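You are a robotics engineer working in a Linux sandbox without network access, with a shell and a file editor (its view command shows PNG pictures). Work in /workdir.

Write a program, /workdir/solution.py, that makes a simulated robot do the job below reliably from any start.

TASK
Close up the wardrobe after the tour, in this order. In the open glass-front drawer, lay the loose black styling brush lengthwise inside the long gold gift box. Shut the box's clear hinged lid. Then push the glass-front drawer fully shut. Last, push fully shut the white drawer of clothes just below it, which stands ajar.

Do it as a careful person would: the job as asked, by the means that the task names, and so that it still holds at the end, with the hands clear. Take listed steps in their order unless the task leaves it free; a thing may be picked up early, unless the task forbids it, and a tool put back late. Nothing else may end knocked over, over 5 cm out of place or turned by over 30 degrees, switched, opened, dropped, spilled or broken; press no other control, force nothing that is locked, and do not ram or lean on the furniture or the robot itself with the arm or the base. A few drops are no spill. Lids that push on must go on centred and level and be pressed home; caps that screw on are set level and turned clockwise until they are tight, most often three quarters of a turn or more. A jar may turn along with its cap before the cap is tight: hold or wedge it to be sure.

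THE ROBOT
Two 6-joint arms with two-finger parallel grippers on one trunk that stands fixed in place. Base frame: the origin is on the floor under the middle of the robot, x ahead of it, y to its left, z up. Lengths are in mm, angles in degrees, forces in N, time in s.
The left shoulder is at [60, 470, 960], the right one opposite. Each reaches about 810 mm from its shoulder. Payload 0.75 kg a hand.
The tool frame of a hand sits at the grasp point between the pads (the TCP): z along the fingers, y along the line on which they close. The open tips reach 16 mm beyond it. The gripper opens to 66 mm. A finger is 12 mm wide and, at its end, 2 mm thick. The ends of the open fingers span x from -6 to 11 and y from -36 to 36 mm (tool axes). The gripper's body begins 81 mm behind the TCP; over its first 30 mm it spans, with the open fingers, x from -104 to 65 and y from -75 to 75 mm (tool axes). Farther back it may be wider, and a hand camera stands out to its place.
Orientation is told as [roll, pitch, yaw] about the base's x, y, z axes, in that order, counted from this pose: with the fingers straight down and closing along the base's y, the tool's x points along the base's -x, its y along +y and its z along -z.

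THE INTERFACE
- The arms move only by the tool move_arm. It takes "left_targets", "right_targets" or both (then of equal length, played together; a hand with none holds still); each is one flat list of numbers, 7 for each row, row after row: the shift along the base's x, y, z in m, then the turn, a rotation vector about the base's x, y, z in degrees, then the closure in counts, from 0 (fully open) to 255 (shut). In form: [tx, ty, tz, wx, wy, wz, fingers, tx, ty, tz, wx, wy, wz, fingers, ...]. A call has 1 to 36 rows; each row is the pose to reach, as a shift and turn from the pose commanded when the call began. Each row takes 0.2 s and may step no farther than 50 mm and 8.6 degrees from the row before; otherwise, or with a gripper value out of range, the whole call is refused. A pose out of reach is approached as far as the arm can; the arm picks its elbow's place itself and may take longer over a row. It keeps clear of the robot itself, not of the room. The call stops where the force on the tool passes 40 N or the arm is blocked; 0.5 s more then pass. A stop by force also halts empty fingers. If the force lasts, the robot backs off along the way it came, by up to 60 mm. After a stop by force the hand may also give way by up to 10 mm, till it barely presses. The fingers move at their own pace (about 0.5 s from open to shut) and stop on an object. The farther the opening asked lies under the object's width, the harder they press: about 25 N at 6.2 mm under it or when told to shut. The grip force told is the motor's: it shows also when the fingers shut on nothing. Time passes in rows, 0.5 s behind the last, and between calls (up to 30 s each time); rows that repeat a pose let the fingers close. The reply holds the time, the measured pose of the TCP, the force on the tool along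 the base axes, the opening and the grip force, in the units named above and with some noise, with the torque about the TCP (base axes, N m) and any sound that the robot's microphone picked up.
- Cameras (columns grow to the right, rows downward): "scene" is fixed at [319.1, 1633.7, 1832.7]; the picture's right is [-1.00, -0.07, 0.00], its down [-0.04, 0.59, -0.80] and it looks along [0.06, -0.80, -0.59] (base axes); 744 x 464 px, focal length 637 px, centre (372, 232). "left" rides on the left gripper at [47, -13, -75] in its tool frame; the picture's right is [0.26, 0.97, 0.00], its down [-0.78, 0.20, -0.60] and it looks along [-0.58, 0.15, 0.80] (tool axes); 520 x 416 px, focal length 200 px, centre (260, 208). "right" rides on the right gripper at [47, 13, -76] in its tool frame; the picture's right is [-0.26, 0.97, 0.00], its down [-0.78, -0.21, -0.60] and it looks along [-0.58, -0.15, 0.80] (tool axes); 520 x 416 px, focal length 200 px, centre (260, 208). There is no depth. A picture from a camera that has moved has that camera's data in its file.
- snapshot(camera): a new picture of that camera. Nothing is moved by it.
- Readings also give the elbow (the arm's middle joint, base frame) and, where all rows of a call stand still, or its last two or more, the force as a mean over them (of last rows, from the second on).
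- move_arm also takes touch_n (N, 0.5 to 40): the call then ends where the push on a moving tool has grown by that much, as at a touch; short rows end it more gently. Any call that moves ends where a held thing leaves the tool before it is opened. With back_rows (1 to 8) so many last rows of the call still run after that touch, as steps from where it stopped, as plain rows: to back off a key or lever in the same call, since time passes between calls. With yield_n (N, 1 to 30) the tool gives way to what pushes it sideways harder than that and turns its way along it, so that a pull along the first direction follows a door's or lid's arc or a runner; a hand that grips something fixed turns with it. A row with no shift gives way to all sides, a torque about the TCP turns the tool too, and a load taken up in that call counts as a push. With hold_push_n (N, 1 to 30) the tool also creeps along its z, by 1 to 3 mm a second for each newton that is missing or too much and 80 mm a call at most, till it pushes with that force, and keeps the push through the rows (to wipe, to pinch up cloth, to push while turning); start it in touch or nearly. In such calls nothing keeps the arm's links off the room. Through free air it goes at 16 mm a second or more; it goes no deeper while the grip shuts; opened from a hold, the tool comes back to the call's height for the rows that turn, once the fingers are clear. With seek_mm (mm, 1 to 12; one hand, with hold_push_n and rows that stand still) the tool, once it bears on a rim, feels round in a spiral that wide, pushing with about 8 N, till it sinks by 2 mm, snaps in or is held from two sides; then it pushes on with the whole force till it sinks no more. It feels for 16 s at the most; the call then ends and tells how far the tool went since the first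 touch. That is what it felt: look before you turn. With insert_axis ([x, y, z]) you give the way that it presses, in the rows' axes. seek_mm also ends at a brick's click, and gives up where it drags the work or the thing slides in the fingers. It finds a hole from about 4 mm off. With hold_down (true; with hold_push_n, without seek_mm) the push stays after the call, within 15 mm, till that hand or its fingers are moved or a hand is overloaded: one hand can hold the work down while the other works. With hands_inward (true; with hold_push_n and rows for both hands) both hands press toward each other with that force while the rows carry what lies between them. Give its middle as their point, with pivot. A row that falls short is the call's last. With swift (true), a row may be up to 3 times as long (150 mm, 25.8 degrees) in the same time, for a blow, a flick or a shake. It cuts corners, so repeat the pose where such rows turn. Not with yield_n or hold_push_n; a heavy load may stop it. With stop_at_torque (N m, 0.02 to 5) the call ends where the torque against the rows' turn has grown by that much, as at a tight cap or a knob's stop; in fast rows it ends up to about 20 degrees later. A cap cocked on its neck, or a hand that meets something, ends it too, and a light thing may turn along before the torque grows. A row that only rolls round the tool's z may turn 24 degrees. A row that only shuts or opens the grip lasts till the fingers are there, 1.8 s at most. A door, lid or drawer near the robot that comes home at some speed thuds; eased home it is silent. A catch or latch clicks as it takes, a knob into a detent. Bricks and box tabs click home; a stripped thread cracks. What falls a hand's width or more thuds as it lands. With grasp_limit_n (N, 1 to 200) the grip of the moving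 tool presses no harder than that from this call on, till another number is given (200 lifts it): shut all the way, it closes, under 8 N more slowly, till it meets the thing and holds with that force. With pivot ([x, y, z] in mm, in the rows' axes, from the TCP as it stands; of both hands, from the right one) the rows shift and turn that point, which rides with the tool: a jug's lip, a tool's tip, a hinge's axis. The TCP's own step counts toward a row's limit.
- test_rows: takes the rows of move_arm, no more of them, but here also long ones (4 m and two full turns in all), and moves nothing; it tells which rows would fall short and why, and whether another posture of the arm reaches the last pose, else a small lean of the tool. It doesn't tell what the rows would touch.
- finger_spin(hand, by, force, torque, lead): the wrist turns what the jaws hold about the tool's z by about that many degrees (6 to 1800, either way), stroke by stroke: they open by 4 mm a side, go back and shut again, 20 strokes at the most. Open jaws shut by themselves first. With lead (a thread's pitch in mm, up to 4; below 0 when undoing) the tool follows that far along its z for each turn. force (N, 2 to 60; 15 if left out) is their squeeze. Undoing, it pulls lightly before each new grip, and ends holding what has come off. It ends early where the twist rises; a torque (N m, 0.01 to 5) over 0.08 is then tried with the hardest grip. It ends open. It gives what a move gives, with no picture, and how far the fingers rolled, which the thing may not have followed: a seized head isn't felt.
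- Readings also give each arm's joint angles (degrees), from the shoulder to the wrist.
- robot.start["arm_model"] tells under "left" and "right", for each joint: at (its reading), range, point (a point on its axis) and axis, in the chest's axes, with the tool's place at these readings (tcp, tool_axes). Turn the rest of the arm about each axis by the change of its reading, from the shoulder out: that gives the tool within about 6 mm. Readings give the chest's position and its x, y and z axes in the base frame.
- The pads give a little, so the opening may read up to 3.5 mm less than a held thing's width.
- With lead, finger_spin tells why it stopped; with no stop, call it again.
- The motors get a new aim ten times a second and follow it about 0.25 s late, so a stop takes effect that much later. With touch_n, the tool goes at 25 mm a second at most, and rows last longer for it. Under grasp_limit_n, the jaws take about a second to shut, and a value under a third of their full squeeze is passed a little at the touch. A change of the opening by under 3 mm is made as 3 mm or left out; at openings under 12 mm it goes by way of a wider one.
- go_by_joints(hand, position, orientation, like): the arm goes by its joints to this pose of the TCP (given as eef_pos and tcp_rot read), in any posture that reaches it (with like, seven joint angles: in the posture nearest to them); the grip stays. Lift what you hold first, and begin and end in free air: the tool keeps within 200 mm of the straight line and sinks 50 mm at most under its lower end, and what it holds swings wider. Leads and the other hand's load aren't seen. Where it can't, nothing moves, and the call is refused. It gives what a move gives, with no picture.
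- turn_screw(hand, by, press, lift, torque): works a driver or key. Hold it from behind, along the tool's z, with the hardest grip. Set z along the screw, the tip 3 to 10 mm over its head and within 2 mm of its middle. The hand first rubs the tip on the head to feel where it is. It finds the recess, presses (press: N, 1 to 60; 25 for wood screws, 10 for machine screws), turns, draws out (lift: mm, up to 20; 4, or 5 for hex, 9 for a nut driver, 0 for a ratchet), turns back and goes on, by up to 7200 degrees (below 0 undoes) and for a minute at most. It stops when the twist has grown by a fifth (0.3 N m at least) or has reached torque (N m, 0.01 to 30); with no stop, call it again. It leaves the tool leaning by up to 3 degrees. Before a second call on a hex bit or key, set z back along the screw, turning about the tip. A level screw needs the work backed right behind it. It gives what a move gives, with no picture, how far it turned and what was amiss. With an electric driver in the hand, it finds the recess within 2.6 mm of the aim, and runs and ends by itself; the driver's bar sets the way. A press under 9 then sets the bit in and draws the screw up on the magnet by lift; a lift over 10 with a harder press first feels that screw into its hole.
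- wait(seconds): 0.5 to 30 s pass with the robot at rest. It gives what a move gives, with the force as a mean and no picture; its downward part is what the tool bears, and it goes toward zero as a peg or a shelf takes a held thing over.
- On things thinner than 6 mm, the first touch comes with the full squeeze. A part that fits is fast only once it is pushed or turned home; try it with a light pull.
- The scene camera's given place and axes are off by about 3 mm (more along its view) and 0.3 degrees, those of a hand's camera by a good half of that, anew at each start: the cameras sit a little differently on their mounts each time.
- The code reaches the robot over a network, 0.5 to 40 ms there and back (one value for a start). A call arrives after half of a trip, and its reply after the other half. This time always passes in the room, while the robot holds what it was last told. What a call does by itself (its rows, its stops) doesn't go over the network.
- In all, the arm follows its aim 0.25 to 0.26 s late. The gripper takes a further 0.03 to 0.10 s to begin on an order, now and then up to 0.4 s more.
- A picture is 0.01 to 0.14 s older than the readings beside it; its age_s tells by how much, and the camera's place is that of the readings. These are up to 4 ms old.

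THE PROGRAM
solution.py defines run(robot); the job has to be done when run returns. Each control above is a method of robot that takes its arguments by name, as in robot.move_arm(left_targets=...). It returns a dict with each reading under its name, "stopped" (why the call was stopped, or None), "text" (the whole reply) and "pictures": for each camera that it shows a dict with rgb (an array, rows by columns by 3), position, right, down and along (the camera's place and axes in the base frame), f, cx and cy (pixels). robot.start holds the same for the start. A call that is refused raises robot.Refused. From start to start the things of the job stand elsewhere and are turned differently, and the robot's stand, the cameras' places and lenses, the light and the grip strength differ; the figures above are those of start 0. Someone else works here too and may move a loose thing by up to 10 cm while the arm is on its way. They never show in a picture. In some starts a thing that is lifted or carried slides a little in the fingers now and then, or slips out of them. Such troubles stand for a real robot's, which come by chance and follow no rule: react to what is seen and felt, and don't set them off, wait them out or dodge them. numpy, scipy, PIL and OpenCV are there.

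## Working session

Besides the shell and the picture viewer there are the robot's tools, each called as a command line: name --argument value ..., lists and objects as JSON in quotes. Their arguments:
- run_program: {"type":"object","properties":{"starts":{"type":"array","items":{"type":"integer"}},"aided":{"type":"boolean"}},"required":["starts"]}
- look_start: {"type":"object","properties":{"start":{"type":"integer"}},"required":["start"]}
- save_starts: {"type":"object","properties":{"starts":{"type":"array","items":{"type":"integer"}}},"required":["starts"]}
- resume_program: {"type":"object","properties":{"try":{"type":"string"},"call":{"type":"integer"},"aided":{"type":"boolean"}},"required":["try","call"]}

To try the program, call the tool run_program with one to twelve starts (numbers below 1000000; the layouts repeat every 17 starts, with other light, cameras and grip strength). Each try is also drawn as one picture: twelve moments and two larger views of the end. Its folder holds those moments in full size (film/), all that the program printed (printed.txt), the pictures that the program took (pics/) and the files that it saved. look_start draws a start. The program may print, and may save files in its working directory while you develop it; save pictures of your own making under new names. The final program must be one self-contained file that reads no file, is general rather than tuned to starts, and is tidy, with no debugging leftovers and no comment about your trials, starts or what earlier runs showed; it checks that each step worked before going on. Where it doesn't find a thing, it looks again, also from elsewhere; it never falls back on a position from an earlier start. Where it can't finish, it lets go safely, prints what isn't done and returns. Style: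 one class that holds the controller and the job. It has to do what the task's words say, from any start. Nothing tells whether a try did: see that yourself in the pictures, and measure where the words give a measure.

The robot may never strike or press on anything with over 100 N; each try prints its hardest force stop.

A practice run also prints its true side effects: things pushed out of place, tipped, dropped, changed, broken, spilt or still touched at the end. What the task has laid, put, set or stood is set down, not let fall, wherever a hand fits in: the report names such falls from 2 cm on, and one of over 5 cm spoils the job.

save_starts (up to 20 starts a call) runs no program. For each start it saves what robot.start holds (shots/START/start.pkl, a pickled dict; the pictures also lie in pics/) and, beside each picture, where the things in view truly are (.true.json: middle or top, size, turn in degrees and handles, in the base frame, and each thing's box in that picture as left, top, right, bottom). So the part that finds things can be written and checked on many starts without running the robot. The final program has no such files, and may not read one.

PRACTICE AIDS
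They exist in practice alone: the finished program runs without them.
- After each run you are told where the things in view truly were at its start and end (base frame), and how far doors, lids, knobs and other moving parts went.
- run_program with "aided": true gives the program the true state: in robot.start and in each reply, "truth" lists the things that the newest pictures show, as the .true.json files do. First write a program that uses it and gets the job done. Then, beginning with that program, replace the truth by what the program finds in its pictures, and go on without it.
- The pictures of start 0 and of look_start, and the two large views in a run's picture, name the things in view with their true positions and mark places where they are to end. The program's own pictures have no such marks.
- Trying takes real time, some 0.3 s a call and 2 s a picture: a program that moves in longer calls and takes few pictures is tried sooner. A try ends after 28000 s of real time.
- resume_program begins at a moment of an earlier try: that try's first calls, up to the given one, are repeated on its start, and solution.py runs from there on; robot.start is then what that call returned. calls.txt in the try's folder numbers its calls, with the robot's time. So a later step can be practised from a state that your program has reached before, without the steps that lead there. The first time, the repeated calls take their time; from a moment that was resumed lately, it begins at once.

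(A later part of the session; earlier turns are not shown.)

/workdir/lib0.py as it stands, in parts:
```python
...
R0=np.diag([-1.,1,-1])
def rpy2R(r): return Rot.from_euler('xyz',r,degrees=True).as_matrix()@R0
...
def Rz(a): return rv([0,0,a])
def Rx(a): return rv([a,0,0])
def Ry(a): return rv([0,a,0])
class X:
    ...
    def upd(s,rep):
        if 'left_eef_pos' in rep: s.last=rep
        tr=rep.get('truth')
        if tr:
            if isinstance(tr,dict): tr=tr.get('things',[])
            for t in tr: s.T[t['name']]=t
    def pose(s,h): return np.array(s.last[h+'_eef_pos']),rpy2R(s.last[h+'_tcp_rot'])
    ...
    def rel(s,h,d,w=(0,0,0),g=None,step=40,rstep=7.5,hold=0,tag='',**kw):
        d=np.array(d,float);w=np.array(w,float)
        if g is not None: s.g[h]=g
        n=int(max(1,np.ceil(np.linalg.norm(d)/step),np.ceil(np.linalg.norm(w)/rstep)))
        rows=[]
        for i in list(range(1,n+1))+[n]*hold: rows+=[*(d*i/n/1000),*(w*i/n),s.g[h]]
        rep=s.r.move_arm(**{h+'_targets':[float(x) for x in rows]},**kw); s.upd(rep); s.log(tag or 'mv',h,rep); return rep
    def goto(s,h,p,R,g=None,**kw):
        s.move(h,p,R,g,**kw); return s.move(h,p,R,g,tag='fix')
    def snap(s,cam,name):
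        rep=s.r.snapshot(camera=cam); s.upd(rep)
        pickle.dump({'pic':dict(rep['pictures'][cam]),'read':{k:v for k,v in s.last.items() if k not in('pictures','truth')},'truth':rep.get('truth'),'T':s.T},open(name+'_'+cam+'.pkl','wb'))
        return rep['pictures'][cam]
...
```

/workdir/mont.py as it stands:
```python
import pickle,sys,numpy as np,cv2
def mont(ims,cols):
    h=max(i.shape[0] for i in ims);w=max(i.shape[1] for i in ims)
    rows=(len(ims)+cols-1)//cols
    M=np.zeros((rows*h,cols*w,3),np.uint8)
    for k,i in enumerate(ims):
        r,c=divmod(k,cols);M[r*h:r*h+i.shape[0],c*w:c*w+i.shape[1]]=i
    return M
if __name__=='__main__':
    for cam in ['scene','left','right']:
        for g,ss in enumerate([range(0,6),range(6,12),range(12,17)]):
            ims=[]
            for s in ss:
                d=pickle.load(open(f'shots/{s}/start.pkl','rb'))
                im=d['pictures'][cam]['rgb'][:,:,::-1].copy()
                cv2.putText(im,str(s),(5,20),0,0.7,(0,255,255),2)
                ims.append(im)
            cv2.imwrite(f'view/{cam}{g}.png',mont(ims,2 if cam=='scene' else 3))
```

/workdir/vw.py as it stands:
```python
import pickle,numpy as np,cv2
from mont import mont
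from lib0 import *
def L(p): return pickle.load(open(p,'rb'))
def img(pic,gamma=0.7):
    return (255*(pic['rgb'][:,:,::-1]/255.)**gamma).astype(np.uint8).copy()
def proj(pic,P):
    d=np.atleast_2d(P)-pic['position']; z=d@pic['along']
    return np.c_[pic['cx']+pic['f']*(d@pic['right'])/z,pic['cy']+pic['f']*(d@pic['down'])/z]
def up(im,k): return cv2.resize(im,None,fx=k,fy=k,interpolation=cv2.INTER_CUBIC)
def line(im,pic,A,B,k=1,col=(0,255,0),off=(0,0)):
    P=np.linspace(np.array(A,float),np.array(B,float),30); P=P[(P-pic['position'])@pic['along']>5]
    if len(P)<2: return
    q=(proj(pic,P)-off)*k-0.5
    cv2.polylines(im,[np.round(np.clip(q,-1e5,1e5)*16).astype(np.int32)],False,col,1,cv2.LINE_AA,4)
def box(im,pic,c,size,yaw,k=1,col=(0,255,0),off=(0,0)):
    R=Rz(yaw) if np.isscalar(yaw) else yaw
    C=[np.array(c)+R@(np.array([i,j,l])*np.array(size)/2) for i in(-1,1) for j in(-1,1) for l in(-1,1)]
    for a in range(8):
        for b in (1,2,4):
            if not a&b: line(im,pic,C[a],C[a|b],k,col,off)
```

View /workdir/view/z.png

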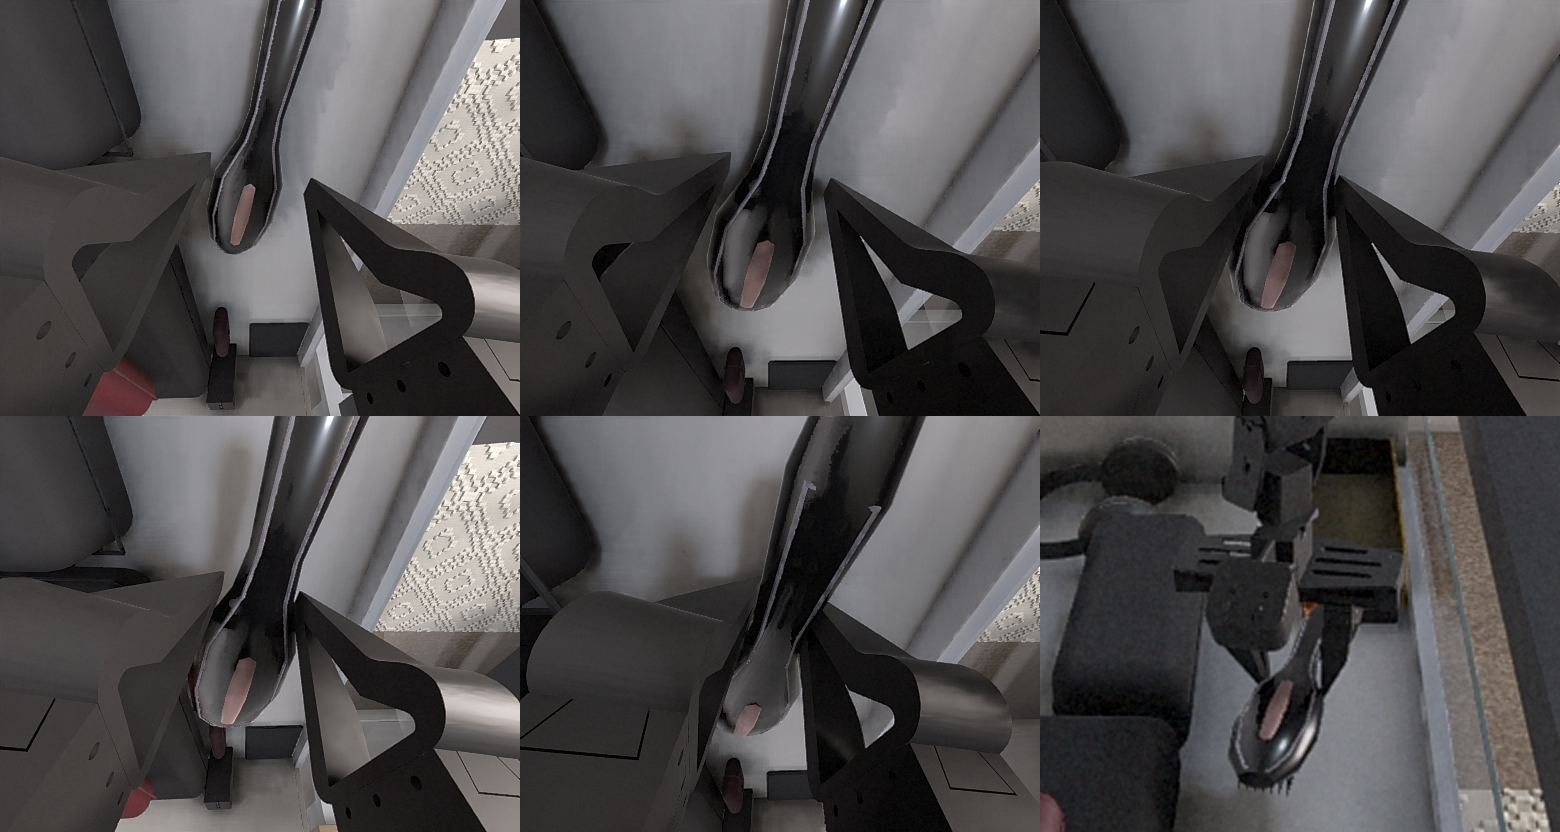

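View /workdir/view/z2.png

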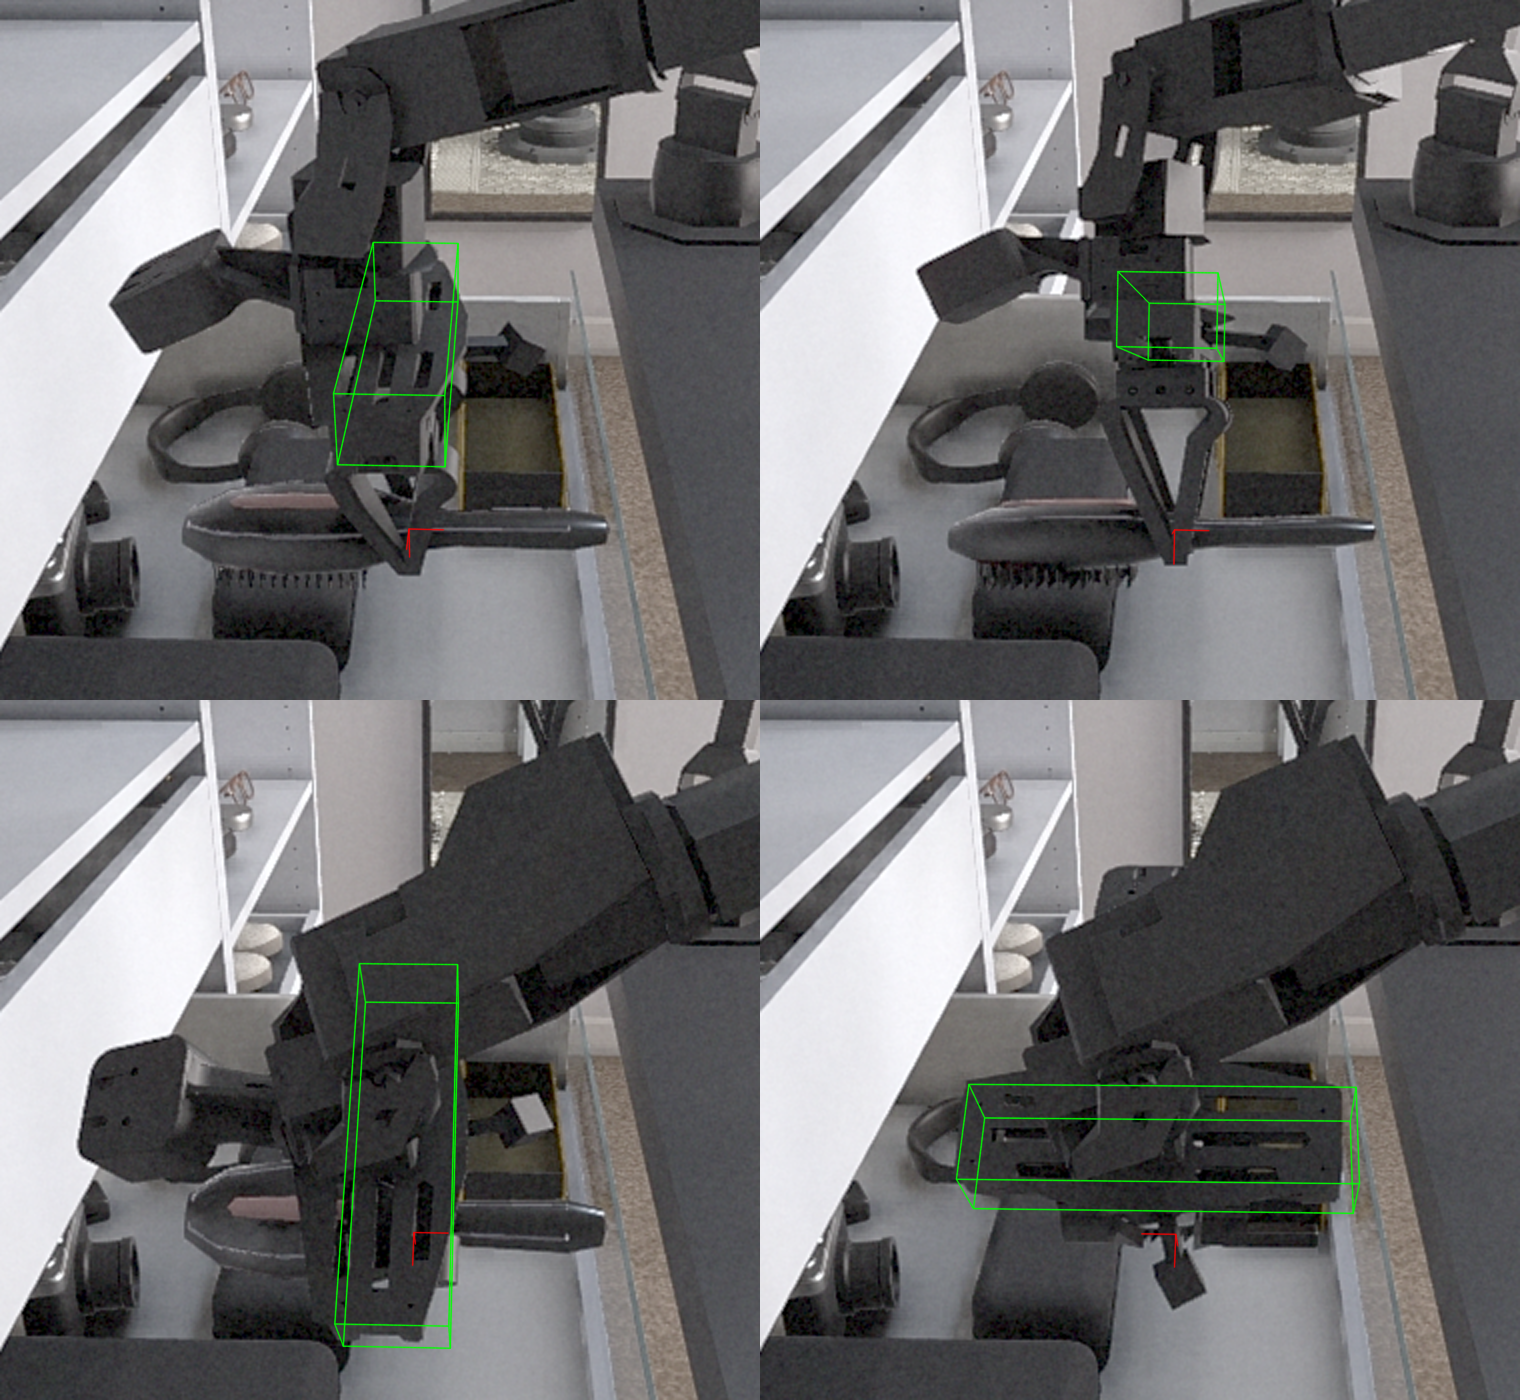

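```bash
cd /workdir; cat >> vw.py <<'E'
def rect(pic,o,yaw,z,xr,yr,res,gamma=0.7):
    xs=np.arange(xr[0],xr[1],res);ys=np.arange(yr[1],yr[0],-res)
    Xg,Yg=np.meshgrid(xs,ys);P=np.stack([Xg,Yg,0*Xg],-1).reshape(-1,3)@Rz(yaw).T+[o[0],o[1],z]
    q=proj(pic,P).reshape(*Xg.shape,2).astype(np.float32)-0.5
    return cv2.remap(img(pic,gamma),q[...,0],q[...,1],cv2.INTER_CUBIC)
E
python3 -c "
from vw import *
ims=[]
for n in ['003_start14/a_left','003_start14/b_left','002_start1/b_left']:
    d=L(f'runs/{n}.pkl');t=d['T']['styling brush']
    im=rect(d['pic'],t['centre'],t['yaw'],711,(-115,115),(-40,40),0.2,0.5)
    for x in range(-110,111,10): cv2.line(im,((x+115)*5,0),((x+115)*5,400 if x%50==0 else 30),(0,255,0),1)
    for y in range(-30,31,10): cv2.line(im,(0,(40-y)*5),(40 if y else 1150,(40-y)*5),(0,255,0),1)
    ims.append(im)
cv2.imwrite('view/z.png',mont(ims,1))"
cat > exp3.py <<'E'
def run(robot):
    x=X(robot)
    x.log=lambda *a:None
    x.rel('right',[0,-150,0])
    def rep(tag):
        r=robot.snapshot(camera='scene');x.upd(r)
        t=x.T['styling brush'];p,R=x.pose('left')
        print(tag,'t',x.last['time'],'w',x.last['left_width'],x.last['left_gripper_force'],'Fz',x.last['left_contact_force'][2],'brush',t['centre'],t['yaw'],t['tilt'],t['foot_top_z'],'tcp in brush',np.round(Rz(-t['yaw'])@(p-t['centre']),1))
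    first=True
    for off in [18,25,33]:
        t=x.T['styling brush'];b=np.array(t['centre']);yaw=t['yaw']
        e=Rz(yaw)@[1,0,0]
        R=Rz(yaw)@Ry(25)@R0
        g=b+off*e
        if first: x.goto('left',[g[0],g[1],900],R,g=80);first=False
        x.goto('left',[g[0],g[1],760],R)
        x.goto('left',[g[0],g[1],711],R)
        x.snap('left','o%d'%off)
        x.rel('left',[0,0,0],g=255,hold=3);rep('closed %d'%off)
        x.rel('left',[0,0,70],step=20);rep('up')
        x.snap('left','u%d'%off)
        for k in range(2):
            x.upd(robot.wait(seconds=8));rep('wait')
        x.rel('left',[0,-50,0],step=25);x.rel('left',[0,50,0],step=25);rep('moved')
        x.goto('left',[g[0],g[1],712],R,step=15);rep('down')
        x.rel('left',[0,0,0],g=80,hold=2)
        x.rel('left',[0,0,60]);rep('released')
E
cat lib0.py exp3.py > solution.py
```

```text
(no output)
```

View /workdir/view/z.png

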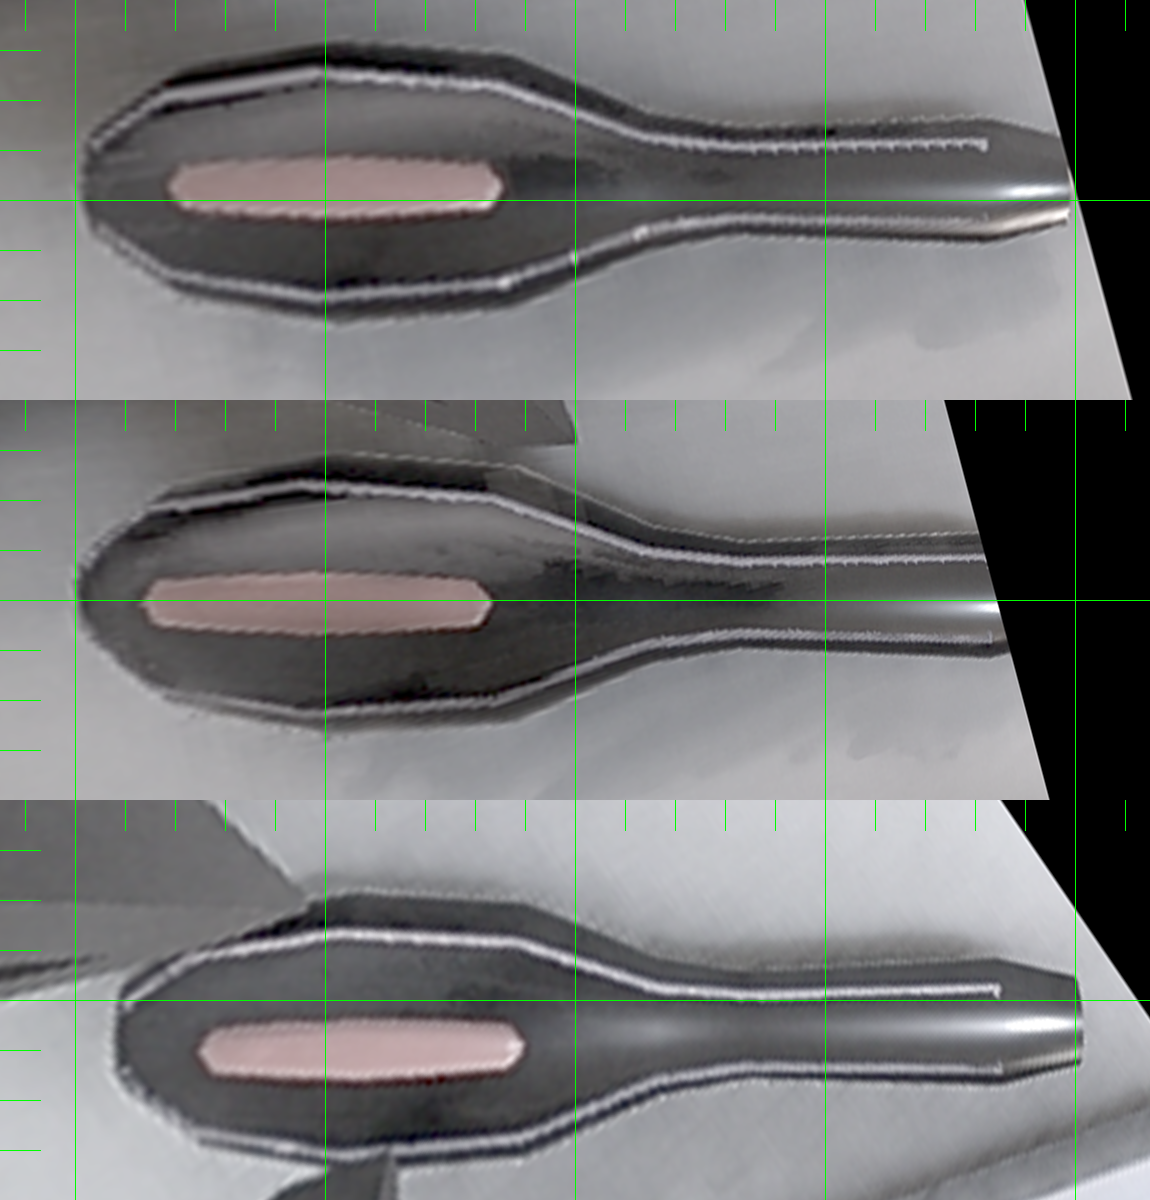

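run_program --starts '[14]' --aided true

```text
start 14: the program ran to its end; ended at 97 s after 72 calls; force stops 0; side effects: none; picture: runs/004_start14/film.png
truly, at the start (base frame, mm): styling brush middle [337.0, 179.0, 705.0], turned -102.0 degrees; gift box middle [288.0, -149.0, 717.0], turned -89.0 degrees; gift box lid middle [351.0, -150.0, 794.0], turned to 110.0 degrees (shut 0.0, open 130.0); glass-front drawer middle [504.0, 187.0, 709.0], slid to 360.0 (shut 0.0, open 420.0); battery case middle [463.0, 51.0, 728.0], turned -88.0 degrees; microphone case middle [505.0, 397.0, 781.0], turned -85.0 degrees; mascara tube middle [289.0, -21.0, 694.0], turned -88.0 degrees; camera middle [628.0, 88.0, 730.0], turned -79.0 degrees; rolled socks middle [767.0, 239.0, 905.0], turned -60.0 degrees; ring light case middle [575.0, 402.0, 723.0], turned -89.0 degrees; memory card case middle [379.0, 465.0, 708.0], turned -89.0 degrees; rolled belt middle [798.0, 59.0, 899.0], turned -79.0 degrees; rolled socks middle [766.0, 349.0, 905.0], turned -67.0 degrees; headphones middle [550.0, -158.0, 722.0], turned -89.0 degrees; sock drawer middle [826.0, 190.0, 912.0], slid to 0.0 (shut 0.0, open 420.0)
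truly, at the end (base frame, mm): styling brush middle [365.0, 246.0, 709.0], turned -105.0 degrees; gift box middle [288.0, -149.0, 717.0], turned -89.0 degrees; gift box lid middle [351.0, -150.0, 794.0], turned to 110.5 degrees (shut 0.0, open 130.0); glass-front drawer middle [504.0, 187.0, 709.0], slid to 360.0 (shut 0.0, open 420.0); battery case middle [463.0, 51.0, 728.0], turned -88.0 degrees; microphone case middle [505.0, 397.0, 781.0], turned -85.0 degrees; mascara tube middle [289.0, -21.0, 694.0], turned -88.0 degrees; ring light case middle [575.0, 402.0, 723.0], turned -89.0 degrees; camera middle [628.0, 88.0, 730.0], turned -79.0 degrees; headphones middle [550.0, -158.0, 722.0], turned -89.0 degrees; plug charger middle [679.0, -62.0, 698.0], turned -59.0 degrees; rolled socks middle [767.0, 239.0, 905.0], turned -60.0 degrees
truly, parts that move: gift box lid turns from 0 (shut) to 130 (open) degrees: 110 at the start, 110 to 110.5 on the way, 110.5 at the end; glass-front drawer slides from 0 (shut) to 420 (open) mm: 360 at the start, 360 to 360 on the way, 360 at the end; sock drawer slides from 0 (shut) to 420 (open) mm: 0 at the start, 0 to 0 on the way, 0 at the end
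closed 18 t 10.8 w 34.4 30.4 Fz 6.3 brush [338.0, 180.0, 705.0] -102.0 0 [686.0, 724.0] tcp in brush [19.6 -0.   4.3]
up t 12.2 w 21.3 29.8 Fz -12.0 brush [341.0, 187.0, 759.0] -104.0 38 [682.0, 836.0] tcp in brush [26.5  0.   4.7]
wait t 20.8 w 21.1 29.9 Fz -9.8 brush [341.0, 187.0, 759.0] -104.0 38 [682.0, 836.0] tcp in brush [26.3 -0.2  4.8]
wait t 29.4 w 21.1 30.3 Fz -12.1 brush [341.0, 187.0, 759.0] -104.0 38 [682.0, 836.0] tcp in brush [26.3 -0.2  4.8]
moved t 31.3 w 16.9 30.1 Fz -8.0 brush [338.0, 196.0, 754.0] -98.0 39 [674.0, 833.0] tcp in brush [36.6 -0.2 12. ]
down t 33.4 w 16.9 29.5 Fz 7.4 brush [342.0, 211.0, 716.0] -102.0 12 [682.0, 751.0] tcp in brush [46.2  0.  -6. ]
released t 36.2 w 45.6 0.2 Fz -9.5 brush [342.0, 210.0, 705.0] -101.0 0 [686.0, 724.0] tcp in brush [42.9 -3.2 49. ]
closed 25 t 40.9 w 29.7 29.8 Fz 5.9 brush [343.0, 210.0, 705.0] -100.0 0 [686.0, 724.0] tcp in brush [24.9 -0.2  4.3]
up t 42.3 w 5.5 29.5 Fz -11.3 brush [351.0, 226.0, 764.0] -103.0 83 [677.0, 852.0] tcp in brush [39.6 -4.2  0.4]
wait t 50.9 w 4.9 30.2 Fz -11.5 brush [350.0, 226.0, 764.0] -103.0 83 [677.0, 852.0] tcp in brush [39.1 -3.5  0.7]
wait t 59.5 w 4.9 30.5 Fz -10.4 brush [350.0, 226.0, 764.0] -103.0 83 [677.0, 852.0] tcp in brush [39.1 -3.5  0.7]
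moved t 61.4 w 5.9 30.3 Fz -10.6 brush [347.0, 229.0, 757.0] -99.0 85 [670.0, 845.0] tcp in brush [44.3 -4.   8.8]
down t 63.6 w 5.9 30.1 Fz 6.0 brush [350.0, 241.0, 723.0] -101.0 87 [676.0, 770.0] tcp in brush [ 52.7  -3.8 -12. ]
released t 66.3 w 44.9 0.1 Fz -9.9 brush [353.0, 239.0, 710.0] -104.0 58 [675.0, 745.0] tcp in brush [51.4 -5.8 44.8]
closed 33 t 71.2 w 12.7 29.8 Fz 7.1 brush [356.0, 239.0, 713.0] -100.0 77 [681.0, 746.0] tcp in brush [34.3 -4.4 -2. ]
up t 72.6 w 11.1 30.0 Fz -10.4 brush [355.0, 240.0, 758.0] -102.0 87 [670.0, 845.0] tcp in brush [34.2 -3.5  8.5]
wait t 81.2 w 11.1 30.1 Fz -12.1 brush [354.0, 240.0, 758.0] -102.0 87 [670.0, 845.0] tcp in brush [33.8 -2.9  8.8]
wait t 89.8 w 11.1 30.4 Fz -11.7 brush [354.0, 240.0, 758.0] -102.0 87 [670.0, 845.0] tcp in brush [33.8 -2.9  9. ]
moved t 91.7 w 6.3 30.1 Fz -8.1 brush [354.0, 241.0, 761.0] -102.0 87 [671.0, 851.0] tcp in brush [38.4 -3.7  7.1]
down t 93.8 w 6.0 29.3 Fz 6.6 brush [358.0, 257.0, 722.0] -104.0 88 [677.0, 768.0] tcp in brush [ 47.   -3.5 -12.1]
released t 97.0 w 44.9 0.0 Fz -10.3 brush [365.0, 246.0, 709.0] -105.0 63 [669.0, 748.0] tcp in brush [ 37.4 -12.   46.3]
```

```bash
cd /workdir; ls runs/004_start14/pics | grep png | tr '\n' ' '; python3 -c "
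from vw import *
import glob
ims=[]
for n in ['o18','u18','o25','u25']:
    d=L(f'runs/004_start14/{n}_left.pkl');ims.append(img(d['pic'])[:,80:440])
fs=sorted(glob.glob('runs/004_start14/pics/*scene.png'))
for i in [2,5,6,9]:
    im=cv2.imread(fs[i]);im=(255*(im/255.)**0.6).astype(np.uint8)
    ims.append(up(im[230:438,280:460],2))
cv2.imwrite('view/z.png',mont(ims,4))"
```

```text
000_left.png 000_right.png 000_scene.png 009_left.png 012_scene.png 014_scene.png 015_left.png 018_scene.png 021_scene.png 024_scene.png 027_scene.png 030_scene.png 035_left.png 037_scene.png 039_scene.png 040_left.png 043_scene.png 046_scene.png 049_scene.png 052_scene.png 055_scene.png 060_left.png 062_scene.png 064_scene.png 065_left.png 068_scene.png 071_scene.png 074_scene.png 077_scene.png 080_scene.png 
```

View /workdir/view/z.png

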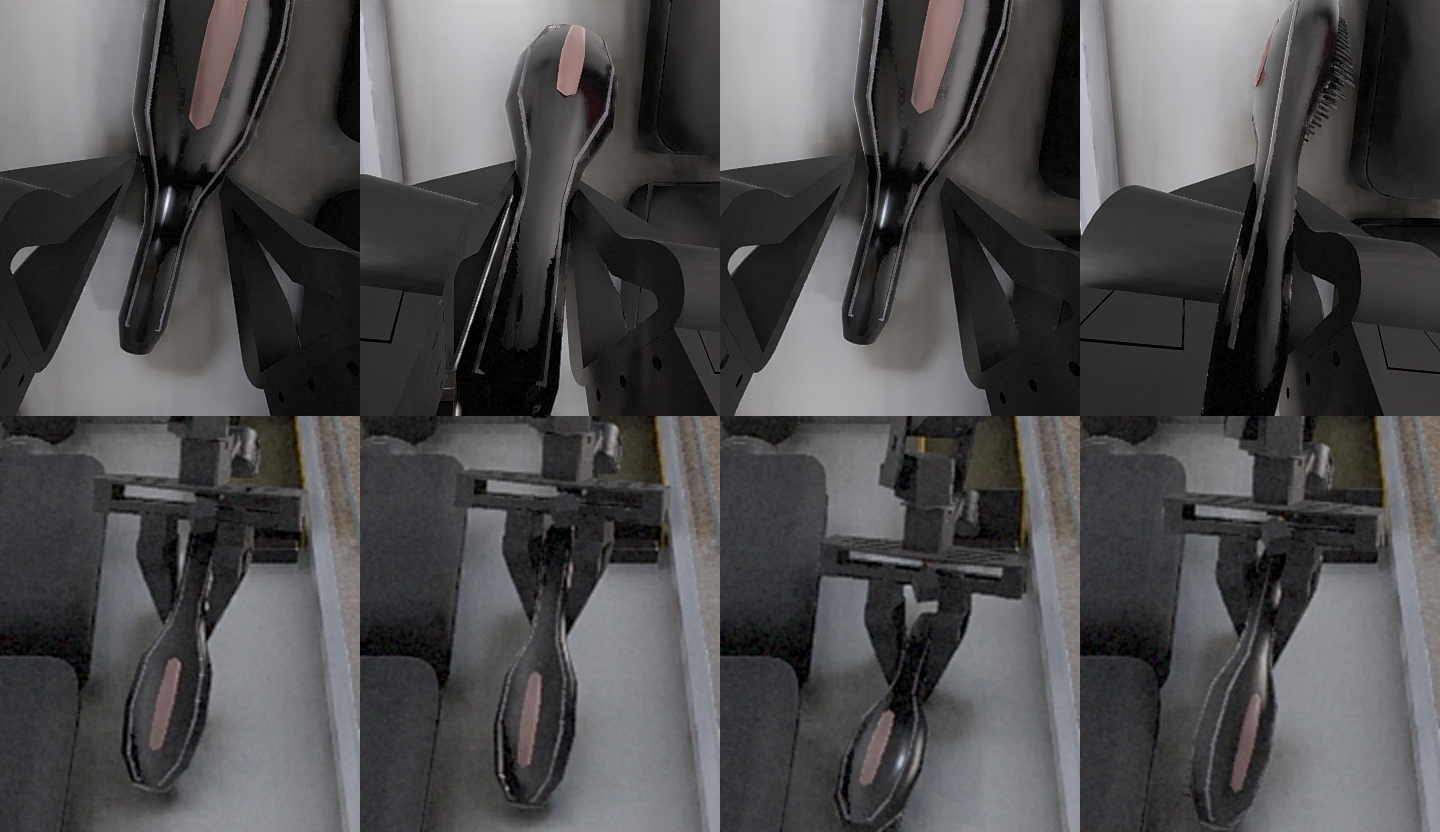

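```bash
cd /workdir; cat > exp4.py <<'E'
def run(robot):
    x=X(robot)
    x.log=lambda *a:None
    x.rel('right',[0,-150,0])
    def rep(tag):
        r=robot.snapshot(camera='scene');x.upd(r)
        t=x.T['styling brush'];p,R=x.pose('left')
        print(tag,'w',x.last['left_width'],x.last['left_gripper_force'],'brush z',t['centre'][2],t['yaw'],'tilt',t['tilt'],t['foot_top_z'],'tcp',np.round(Rz(-t['yaw'])@(p-t['centre']),1))
    first=True
    y0=round(x.T['styling brush']['centre'][1])
    # (offset, tilt (top towards handle), z, camera towards head?)
    tests={179:[(-15,25,716,1),(-15,-25,716,0),(50,0,709,1),(50,25,709,1)],
           210:[(-15,0,716,1),(-15,-35,716,1),(50,-35,709,1),(42,-35,707,1)],
           297:[(-20,25,716,1),(0,25,716,1),(45,25,707,1),(60,25,707,1)],
           315:[(-15,25,720,1),(42,0,706,1),(42,20,706,1),(42,35,706,1)]}[y0]
    for off,tilt,z,cam in tests:
        t=x.T['styling brush'];b=np.array(t['centre']);yaw=t['yaw']
        if t['tilt']>5: break
        e=Rz(yaw)@[1,0,0]
        R=Rz(yaw)@Ry(tilt)@Rz(0 if cam else 180)@R0
        if not cam:
            x.rel('left',[0,0,130]);x.goto('left',[330,300,950],R0);x.goto('left',[350,380,980],Rx(28)@Rz(-90)@R0,g=80);x.snap('scene','prof');
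            x.goto('left',[350,380,980],Rx(28)@R0);x.snap('scene','prof2');x.goto('left',[330,300,950],R0);first=True;continue
        g=b+off*e
        if first: x.goto('left',[g[0],g[1],900],R,g=0);first=False
        x.goto('left',[g[0],g[1],750],R)
        x.goto('left',[g[0],g[1],z],R)
        x.rel('left',[0,0,0],g=255,hold=3);rep('closed %s'%((off,tilt,z),))
        x.rel('left',[0,0,70],step=20);rep('  up')
        x.upd(robot.wait(seconds=5))
        x.rel('left',[0,-50,0],step=25);x.rel('left',[0,50,0],step=25);rep('  moved')
        x.goto('left',[g[0],g[1],z+1],R,step=15)
        x.rel('left',[0,0,0],g=0,hold=2)
        x.rel('left',[0,0,50]);rep('  released')
E
cat lib0.py exp4.py > solution.py
```

```text
(no output)
```

run_program --starts '[14,5,11,3]' --aided true

```text
start 14: the program ran to its end; ended at 84 s after 67 calls; force stops 0; side effects: none; picture: runs/005_start14/film.png
truly, at the start (base frame, mm): styling brush middle [337.0, 179.0, 705.0], turned -102.0 degrees; gift box middle [288.0, -149.0, 717.0], turned -89.0 degrees; gift box lid middle [351.0, -150.0, 794.0], turned to 110.0 degrees (shut 0.0, open 130.0); glass-front drawer middle [504.0, 187.0, 709.0], slid to 360.0 (shut 0.0, open 420.0); battery case middle [463.0, 51.0, 728.0], turned -88.0 degrees; microphone case middle [505.0, 397.0, 781.0], turned -85.0 degrees; mascara tube middle [289.0, -21.0, 694.0], turned -88.0 degrees; camera middle [628.0, 88.0, 730.0], turned -79.0 degrees; rolled socks middle [767.0, 239.0, 905.0], turned -60.0 degrees; ring light case middle [575.0, 402.0, 723.0], turned -89.0 degrees; memory card case middle [379.0, 465.0, 708.0], turned -89.0 degrees; rolled belt middle [798.0, 59.0, 899.0], turned -79.0 degrees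; rolled socks middle [766.0, 349.0, 905.0], turned -67.0 degrees; headphones middle [550.0, -158.0, 722.0], turned -89.0 degrees; sock drawer middle [826.0, 190.0, 912.0], slid to 0.0 (shut 0.0, open 420.0)
truly, at the end (base frame, mm): styling brush middle [353.0, 280.0, 705.0], turned -101.0 degrees; gift box middle [288.0, -149.0, 717.0], turned -89.0 degrees; gift box lid middle [351.0, -150.0, 794.0], turned to 110.5 degrees (shut 0.0, open 130.0); glass-front drawer middle [504.0, 187.0, 709.0], slid to 360.0 (shut 0.0, open 420.0); battery case middle [464.0, 51.0, 728.0], turned -89.0 degrees; microphone case middle [505.0, 397.0, 781.0], turned -85.0 degrees; memory card case middle [379.0, 465.0, 708.0], turned -89.0 degrees; mascara tube middle [289.0, -21.0, 694.0], turned -88.0 degrees; ring light case middle [575.0, 402.0, 723.0], turned -89.0 degrees; camera middle [628.0, 88.0, 730.0], turned -79.0 degrees; filter wallet middle [284.0, 558.0, 689.0], turned -89.0 degrees; power bank middle [382.0, 602.0, 728.0], turned -89.0 degrees; headphones middle [550.0, -158.0, 722.0], turned -89.0 degrees; plug charger middle [679.0, -62.0, 698.0], turned -59.0 degrees
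truly, parts that move: gift box lid turns from 0 (shut) to 130 (open) degrees: 110 at the start, 110 to 110.5 on the way, 110.5 at the end; glass-front drawer slides from 0 (shut) to 420 (open) mm: 360 at the start, 360 to 360 on the way, 360 at the end; sock drawer slides from 0 (shut) to 420 (open) mm: 0 at the start, 0 to 0 on the way, 0 at the end
closed (-15, 25, 716) w 23.9 29.9 brush z 706.0 -100.0 tilt 2 [685.0, 726.0] tcp [79.1 -1.   7.8]
  up w 23.9 30.2 brush z 736.0 -101.0 tilt 23 [679.0, 794.0] tcp [72.4  0.  33.9]
  moved w 23.8 29.9 brush z 737.0 -100.0 tilt 24 [678.0, 796.0] tcp [72.8 -0.4 34.2]
  released w 65.7 0.1 brush z 705.0 -100.0 tilt 0 [686.0, 724.0] tcp [77.5 -3.3 45.4]
closed (50, 0, 709) w 19.7 29.9 brush z 705.0 -101.0 tilt 0 [686.0, 724.0] tcp [48.4 -0.3  2.2]
  up w 19.6 30.1 brush z 756.0 -100.0 tilt 7 [725.0, 787.0] tcp [47.5 -0.9  8. ]
  moved w 19.6 30.0 brush z 752.0 -100.0 tilt 12 [712.0, 793.0] tcp [46.5  0.1 13.1]
  released w 65.9 0.1 brush z 705.0 -101.0 tilt 0 [686.0, 724.0] tcp [47.9 -0.8 38.7]
closed (50, 25, 709) w 21.1 29.9 brush z 705.0 -100.0 tilt 0 [685.0, 724.0] tcp [50.9  0.1  3.7]
  up w 21.0 30.1 brush z 743.0 -99.0 tilt 29 [678.0, 809.0] tcp [44.6 -0.3 21.1]
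  moved w 20.9 30.4 brush z 744.0 -99.0 tilt 30 [677.0, 810.0] tcp [44.8 -0.5 20.7]
  released w 65.9 0.0 brush z 705.0 -101.0 tilt 0 [686.0, 724.0] tcp [50.3 -0.5 39.9]

start 5: the program ran to its end; ended at 78 s after 71 calls; force stops 0; side effects: none; picture: runs/005_start5/film.png
truly, at the start (base frame, mm): styling brush middle [375.0, 210.0, 705.0], turned -89.0 degrees; gift box middle [329.0, -141.0, 717.0], turned -87.0 degrees; gift box lid middle [392.0, -139.0, 794.0], turned to 110.0 degrees (shut 0.0, open 130.0); glass-front drawer middle [533.0, 203.0, 709.0], slid to 360.0 (shut 0.0, open 420.0); mascara tube middle [325.0, -13.0, 694.0], turned -86.0 degrees; battery case middle [497.0, 66.0, 728.0], turned -86.0 degrees; microphone case middle [526.0, 413.0, 781.0], turned -83.0 degrees; headphones middle [591.0, -140.0, 722.0], turned -87.0 degrees
truly, at the end (base frame, mm): styling brush middle [374.0, 216.0, 705.0], turned -92.0 degrees; gift box middle [329.0, -141.0, 717.0], turned -87.0 degrees; gift box lid middle [392.0, -139.0, 794.0], turned to 110.5 degrees (shut 0.0, open 130.0); glass-front drawer middle [533.0, 203.0, 709.0], slid to 360.0 (shut 0.0, open 420.0); battery case middle [497.0, 66.0, 728.0], turned -86.0 degrees; mascara tube middle [325.0, -13.0, 694.0], turned -86.0 degrees; microphone case middle [526.0, 412.0, 781.0], turned -83.0 degrees; memory card case middle [398.0, 477.0, 708.0], turned -87.0 degrees; camera middle [660.0, 108.0, 730.0], turned -77.0 degrees; ring light case middle [596.0, 421.0, 723.0], turned -87.0 degrees; headphones middle [591.0, -140.0, 722.0], turned -87.0 degrees; plug charger middle [717.0, -39.0, 698.0], turned -57.0 degrees; filter wallet middle [300.0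, 565.0, 689.0], turned -87.0 degrees; power bank middle [396.0, 614.0, 728.0], turned -87.0 degrees
truly, parts that move: gift box lid turns from 0 (shut) to 130 (open) degrees: 110 at the start, 110 to 110.5 on the way, 110.5 at the end; glass-front drawer slides from 0 (shut) to 420 (open) mm: 360 at the start, 360 to 360 on the way, 360 at the end
closed (-15, 0, 716) w 52.8 25.4 brush z 705.0 -89.0 tilt 0 [686.0, 724.0] tcp [-15.8  -0.4   8.1]
  up w 52.8 25.4 brush z 759.0 -89.0 tilt 2 [738.0, 779.0] tcp [-15.5  -1.6   7.8]
  moved w 52.8 26.1 brush z 761.0 -89.0 tilt 2 [740.0, 783.0] tcp [-15.5  -1.    8.7]
  released w 65.8 0.0 brush z 705.0 -90.0 tilt 0 [686.0, 724.0] tcp [-17.4  -2.   45.9]
closed (-15, -35, 716) w 48.8 25.7 brush z 705.0 -89.0 tilt 0 [686.0, 724.0] tcp [-14.4  -0.6   9.8]
  up w 48.8 25.5 brush z 760.0 -89.0 tilt 2 [738.0, 783.0] tcp [-12.7   1.   11.8]
  moved w 48.8 25.7 brush z 761.0 -89.0 tilt 2 [739.0, 783.0] tcp [-12.1   0.5  11.2]
  released w 65.8 0.0 brush z 705.0 -89.0 tilt 0 [686.0, 724.0] tcp [-15.1   0.6  50.6]
closed (50, -35, 709) w 23.7 26.4 brush z 705.0 -90.0 tilt 0 [686.0, 724.0] tcp [51.7  1.3  3.7]
  up w 23.7 25.5 brush z 733.0 -89.0 tilt 21 [680.0, 787.0] tcp [48.1  2.4 28.5]
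  moved w 23.7 26.6 brush z 734.0 -90.0 tilt 22 [679.0, 789.0] tcp [48.2  2.9 29.4]
  released w 65.9 0.1 brush z 705.0 -90.0 tilt 0 [686.0, 724.0] tcp [50.   1.2 41.2]
closed (42, -35, 707) w 22.7 26.1 brush z 705.0 -89.0 tilt 0 [685.0, 724.0] tcp [41.7  1.8  3.6]
  up w 22.7 26.0 brush z 735.0 -89.0 tilt 22 [679.0, 791.0] tcp [38.   2.7 25.6]
  moved w 23.0 26.0 brush z 731.0 -91.0 tilt 20 [680.0, 782.0] tcp [38.   1.9 30.6]
  released w 65.9 0.1 brush z 705.0 -92.0 tilt 0 [686.0, 724.0] tcp [37.3  0.4 34.1]

start 11: the program ran to its end; ended at 79 s after 71 calls; force stops 5, the hardest at 42 N; side effects: none; picture: runs/005_start11/film.png
truly, at the start (base frame, mm): styling brush middle [367.0, 297.0, 705.0], turned 92.0 degrees; gift box middle [391.0, -131.0, 717.0], turned -84.0 degrees; gift box lid middle [455.0, -125.0, 793.0], turned to 111.2 degrees (shut 0.0, open 130.0); glass-front drawer middle [537.0, 228.0, 709.0], slid to 360.0 (shut 0.0, open 420.0); microphone case middle [514.0, 437.0, 781.0], turned -79.0 degrees; mascara tube middle [346.0, -2.0, 694.0], turned -82.0 degrees; battery case middle [511.0, 89.0, 728.0], turned -82.0 degrees; memory card case middle [382.0, 491.0, 708.0], turned -83.0 degrees
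truly, at the end (base frame, mm): styling brush middle [297.0, 354.0, 705.0], turned 139.0 degrees; gift box middle [362.0, -134.0, 717.0], turned -84.0 degrees; gift box lid middle [427.0, -129.0, 793.0], turned to 112.0 degrees (shut 0.0, open 130.0); glass-front drawer middle [508.0, 225.0, 709.0], slid to 389.3 (shut 0.0, open 420.0); memory card case middle [353.0, 488.0, 708.0], turned -83.0 degrees; microphone case middle [485.0, 433.0, 781.0], turned -79.0 degrees; filter wallet middle [248.0, 569.0, 689.0], turned -83.0 degrees; power bank middle [340.0, 624.0, 728.0], turned -83.0 degrees; ring light case middle [554.0, 447.0, 723.0], turned -83.0 degrees; battery case middle [482.0, 86.0, 728.0], turned -82.0 degrees; mascara tube middle [316.0, -6.0, 694.0], turned -82.0 degrees; camera middle [641.0, 140.0, 730.0], turned -73.0 degrees
truly, parts that move: gift box lid turns from 0 (shut) to 130 (open) degrees: 111.2 at the start, 111.2 to 112 on the way, 112 at the end; glass-front drawer slides from 0 (shut) to 420 (open) mm: 360 at the start, 360 to 389.3 on the way, 389.3 at the end
closed (-20, 25, 716) w 0.0 26.2 brush z 705.0 108.0 tilt 0 [686.0, 724.0] tcp [-79.   -9.2  31.2]
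  up w 0.0 25.4 brush z 705.0 108.0 tilt 0 [686.0, 724.0] tcp [-78.2  -9.   91. ]
  moved w 0.0 26.2 brush z 705.0 108.0 tilt 0 [686.0, 724.0] tcp [-79.3  -7.7  92.1]
  released w 65.8 0.1 brush z 705.0 138.0 tilt 0 [686.0, 724.0] tcp [-80.7  20.4  48.4]
closed (0, 25, 716) w 56.0 33.1 brush z 705.0 140.0 tilt 0 [685.0, 724.0] tcp [-22.3 -13.1  10.9]
  up w 56.0 33.0 brush z 722.0 138.0 tilt 1 [701.0, 743.0] tcp [-22.7 -12.4  11.2]
  moved w 56.0 32.8 brush z 721.0 138.0 tilt 1 [700.0, 742.0] tcp [-22.7 -12.8  10.8]
  released w 66.1 0.0 brush z 705.0 139.0 tilt 0 [686.0, 724.0] tcp [-21.8 -11.2  56.6]
closed (45, 25, 707) w 0.0 24.2 brush z 705.0 139.0 tilt 0 [686.0, 724.0] tcp [-20.7 -13.4  64.8]
  up w 0.0 0.1 brush z 705.0 139.0 tilt 0 [686.0, 724.0] tcp [-17.2 -10.3  72.6]
  moved w 0.0 0.0 brush z 705.0 139.0 tilt 0 [686.0, 724.0] tcp [-19.7  -8.5  64.8]
  released w 66.1 0.1 brush z 705.0 139.0 tilt 0 [686.0, 724.0] tcp [-13.9 -12.1  63. ]
closed (60, 25, 707) w 0.0 25.9 brush z 705.0 139.0 tilt 0 [686.0, 724.0] tcp [-12.  -14.7  65.2]
  up w 0.0 26.4 brush z 705.0 139.0 tilt 0 [686.0, 724.0] tcp [  7.8  -6.5 121.2]
  moved w 0.0 26.3 brush z 705.0 139.0 tilt 0 [686.0, 724.0] tcp [  3.   -9.4 123.6]
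  released w 66.1 0.0 brush z 705.0 139.0 tilt 0 [686.0, 724.0] tcp [ 19.4  -6.7 144.9]

start 3: the program ran to its end; ended at 79 s after 71 calls; force stops 0; side effects: none; picture: runs/005_start3/film.png
truly, at the start (base frame, mm): styling brush middle [359.0, 315.0, 705.0], turned 109.0 degrees; gift box middle [322.0, -130.0, 717.0], turned -88.0 degrees; gift box lid middle [385.0, -128.0, 794.0], turned to 110.0 degrees (shut 0.0, open 130.0); glass-front drawer middle [528.0, 212.0, 709.0], slid to 360.0 (shut 0.0, open 420.0); mascara tube middle [319.0, -2.0, 694.0], turned -87.0 degrees; battery case middle [491.0, 76.0, 728.0], turned -87.0 degrees; rolled socks middle [679.0, 269.0, 905.0], turned -87.0 degrees; rolled belt middle [696.0, 89.0, 899.0], turned -88.0 degrees; microphone case middle [522.0, 422.0, 781.0], turned -84.0 degrees; rolled socks middle [674.0, 378.0, 905.0], turned -94.0 degrees
truly, at the end (base frame, mm): styling brush middle [357.0, 319.0, 710.0], turned 116.0 degrees; gift box middle [313.0, -130.0, 717.0], turned -88.0 degrees; gift box lid middle [377.0, -129.0, 793.0], turned to 111.2 degrees (shut 0.0, open 130.0); glass-front drawer middle [518.0, 212.0, 709.0], slid to 369.3 (shut 0.0, open 420.0); memory card case middle [385.0, 487.0, 708.0], turned -88.0 degrees; microphone case middle [513.0, 422.0, 781.0], turned -84.0 degrees; filter wallet middle [287.0, 576.0, 689.0], turned -88.0 degrees; ring light case middle [582.0, 430.0, 723.0], turned -88.0 degrees; power bank middle [383.0, 624.0, 728.0], turned -88.0 degrees; battery case middle [482.0, 75.0, 728.0], turned -87.0 degrees; mascara tube middle [310.0, -3.0, 694.0], turned -87.0 degrees; rolled socks middle [674.0, 378.0, 905.0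], turned -94.0 degrees; rolled socks middle [679.0, 269.0, 905.0], turned -87.0 degrees; rolled socks middle [670.0, 488.0, 905.0], turned -101.0 degrees; camera middle [645.0, 117.0, 730.0], turned -78.0 degrees; rolled socks middle [665.0, 598.0, 905.0], turned -108.0 degrees
truly, parts that move: gift box lid turns from 0 (shut) to 130 (open) degrees: 110 at the start, 110 to 111.2 on the way, 111.2 at the end; glass-front drawer slides from 0 (shut) to 420 (open) mm: 360 at the start, 360 to 369.3 on the way, 369.3 at the end
closed (-15, 25, 720) w 53.9 33.1 brush z 705.0 109.0 tilt 0 [685.0, 724.0] tcp [-12.9  -5.4  13.1]
  up w 53.9 32.9 brush z 761.0 109.0 tilt 1 [740.0, 782.0] tcp [-15.5  -5.3  14. ]
  moved w 53.9 32.6 brush z 762.0 109.0 tilt 2 [741.0, 784.0] tcp [-15.9  -4.9  14.7]
  released w 66.0 0.0 brush z 705.0 110.0 tilt 0 [686.0, 724.0] tcp [-13.2  -5.4  53.7]
closed (42, 0, 706) w 19.2 32.9 brush z 705.0 111.0 tilt 0 [685.0, 724.0] tcp [41.1 -0.6  0.1]
  up w 19.2 33.2 brush z 764.0 112.0 tilt 1 [742.0, 785.0] tcp [40.2 -0.3  1.2]
  moved w 19.2 33.3 brush z 763.0 112.0 tilt 2 [740.0, 786.0] tcp [40.3  0.1  2.2]
  released w 66.0 0.0 brush z 705.0 112.0 tilt 0 [686.0, 724.0] tcp [40.8  0.4 41.6]
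closed (42, 20, 706) w 19.8 32.4 brush z 705.0 114.0 tilt 0 [686.0, 724.0] tcp [43.5 -4.1 -0.8]
  up w 19.8 33.1 brush z 763.0 114.0 tilt 2 [741.0, 784.0] tcp [40.8 -3.5  1.2]
  moved w 19.8 32.9 brush z 763.0 114.0 tilt 2 [741.0, 786.0] tcp [40.7 -3.9  2.6]
  released w 66.0 0.0 brush z 705.0 114.0 tilt 0 [686.0, 724.0] tcp [42.8 -4.6 42.1]
closed (42, 35, 706) w 23.2 32.8 brush z 705.0 114.0 tilt 0 [685.0, 724.0] tcp [41.5 -4.7 -1.1]
  up w 7.4 32.9 brush z 760.0 116.0 tilt 75 [682.0, 839.0] tcp [42.9 -2.   1.8]
  moved w 6.8 32.4 brush z 761.0 115.0 tilt 76 [681.0, 840.0] tcp [42.5 -1.2  1.8]
  released w 65.4 0.1 brush z 710.0 116.0 tilt 58 [675.0, 745.0] tcp [43.5  7.6 39.9]
```

```bash
cd /workdir; python3 -c "
from vw import *
ims=[]
for n,ax in [('prof',1),('prof2',0)]:
    d=L(f'runs/005_start14/{n}_scene.pkl');p=d['pic']
    P=np.array(d['read']['left_eef_pos']);R=rpy2R(d['read']['left_tcp_rot']);print(d['read']['left_width'],R.T@(P-p['position']))
    s=np.arange(-120,90,0.25) if ax==0 else np.arange(-90,90,0.25);zz=np.arange(-150,25,0.25)
    S,Z=np.meshgrid(s,zz);Q=np.zeros(S.shape+(3,));Q[...,ax]=S;Q[...,2]=Z
    if ax==0: Q[...,1]=28
    q=proj(p,Q.reshape(-1,3)@R.T+P).reshape(*S.shape,2).astype(np.float32)-0.5
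    im=cv2.remap(img(p,0.5),q[...,0],q[...,1],cv2.INTER_CUBIC)
    for a in range(-120,91,10):
        X=int((a-s[0])*4);cv2.line(im,(X,0),(X,700),(0,255,0) if a%50==0 else (0,130,0),1)
    for a in range(-150,25,10):
        X=int((a+150)*4);cv2.line(im,(0,X),(900,X),(0,255,0) if a%50==0 else (0,130,0),1)
    ims.append(im)
cv2.imwrite('view/z.png',mont(ims,2))"
```

```text
45.6 [-540.09213717   36.91395839   64.30842125]
45.6 [ -30.21822021 -542.02971638   62.933423  ]
```

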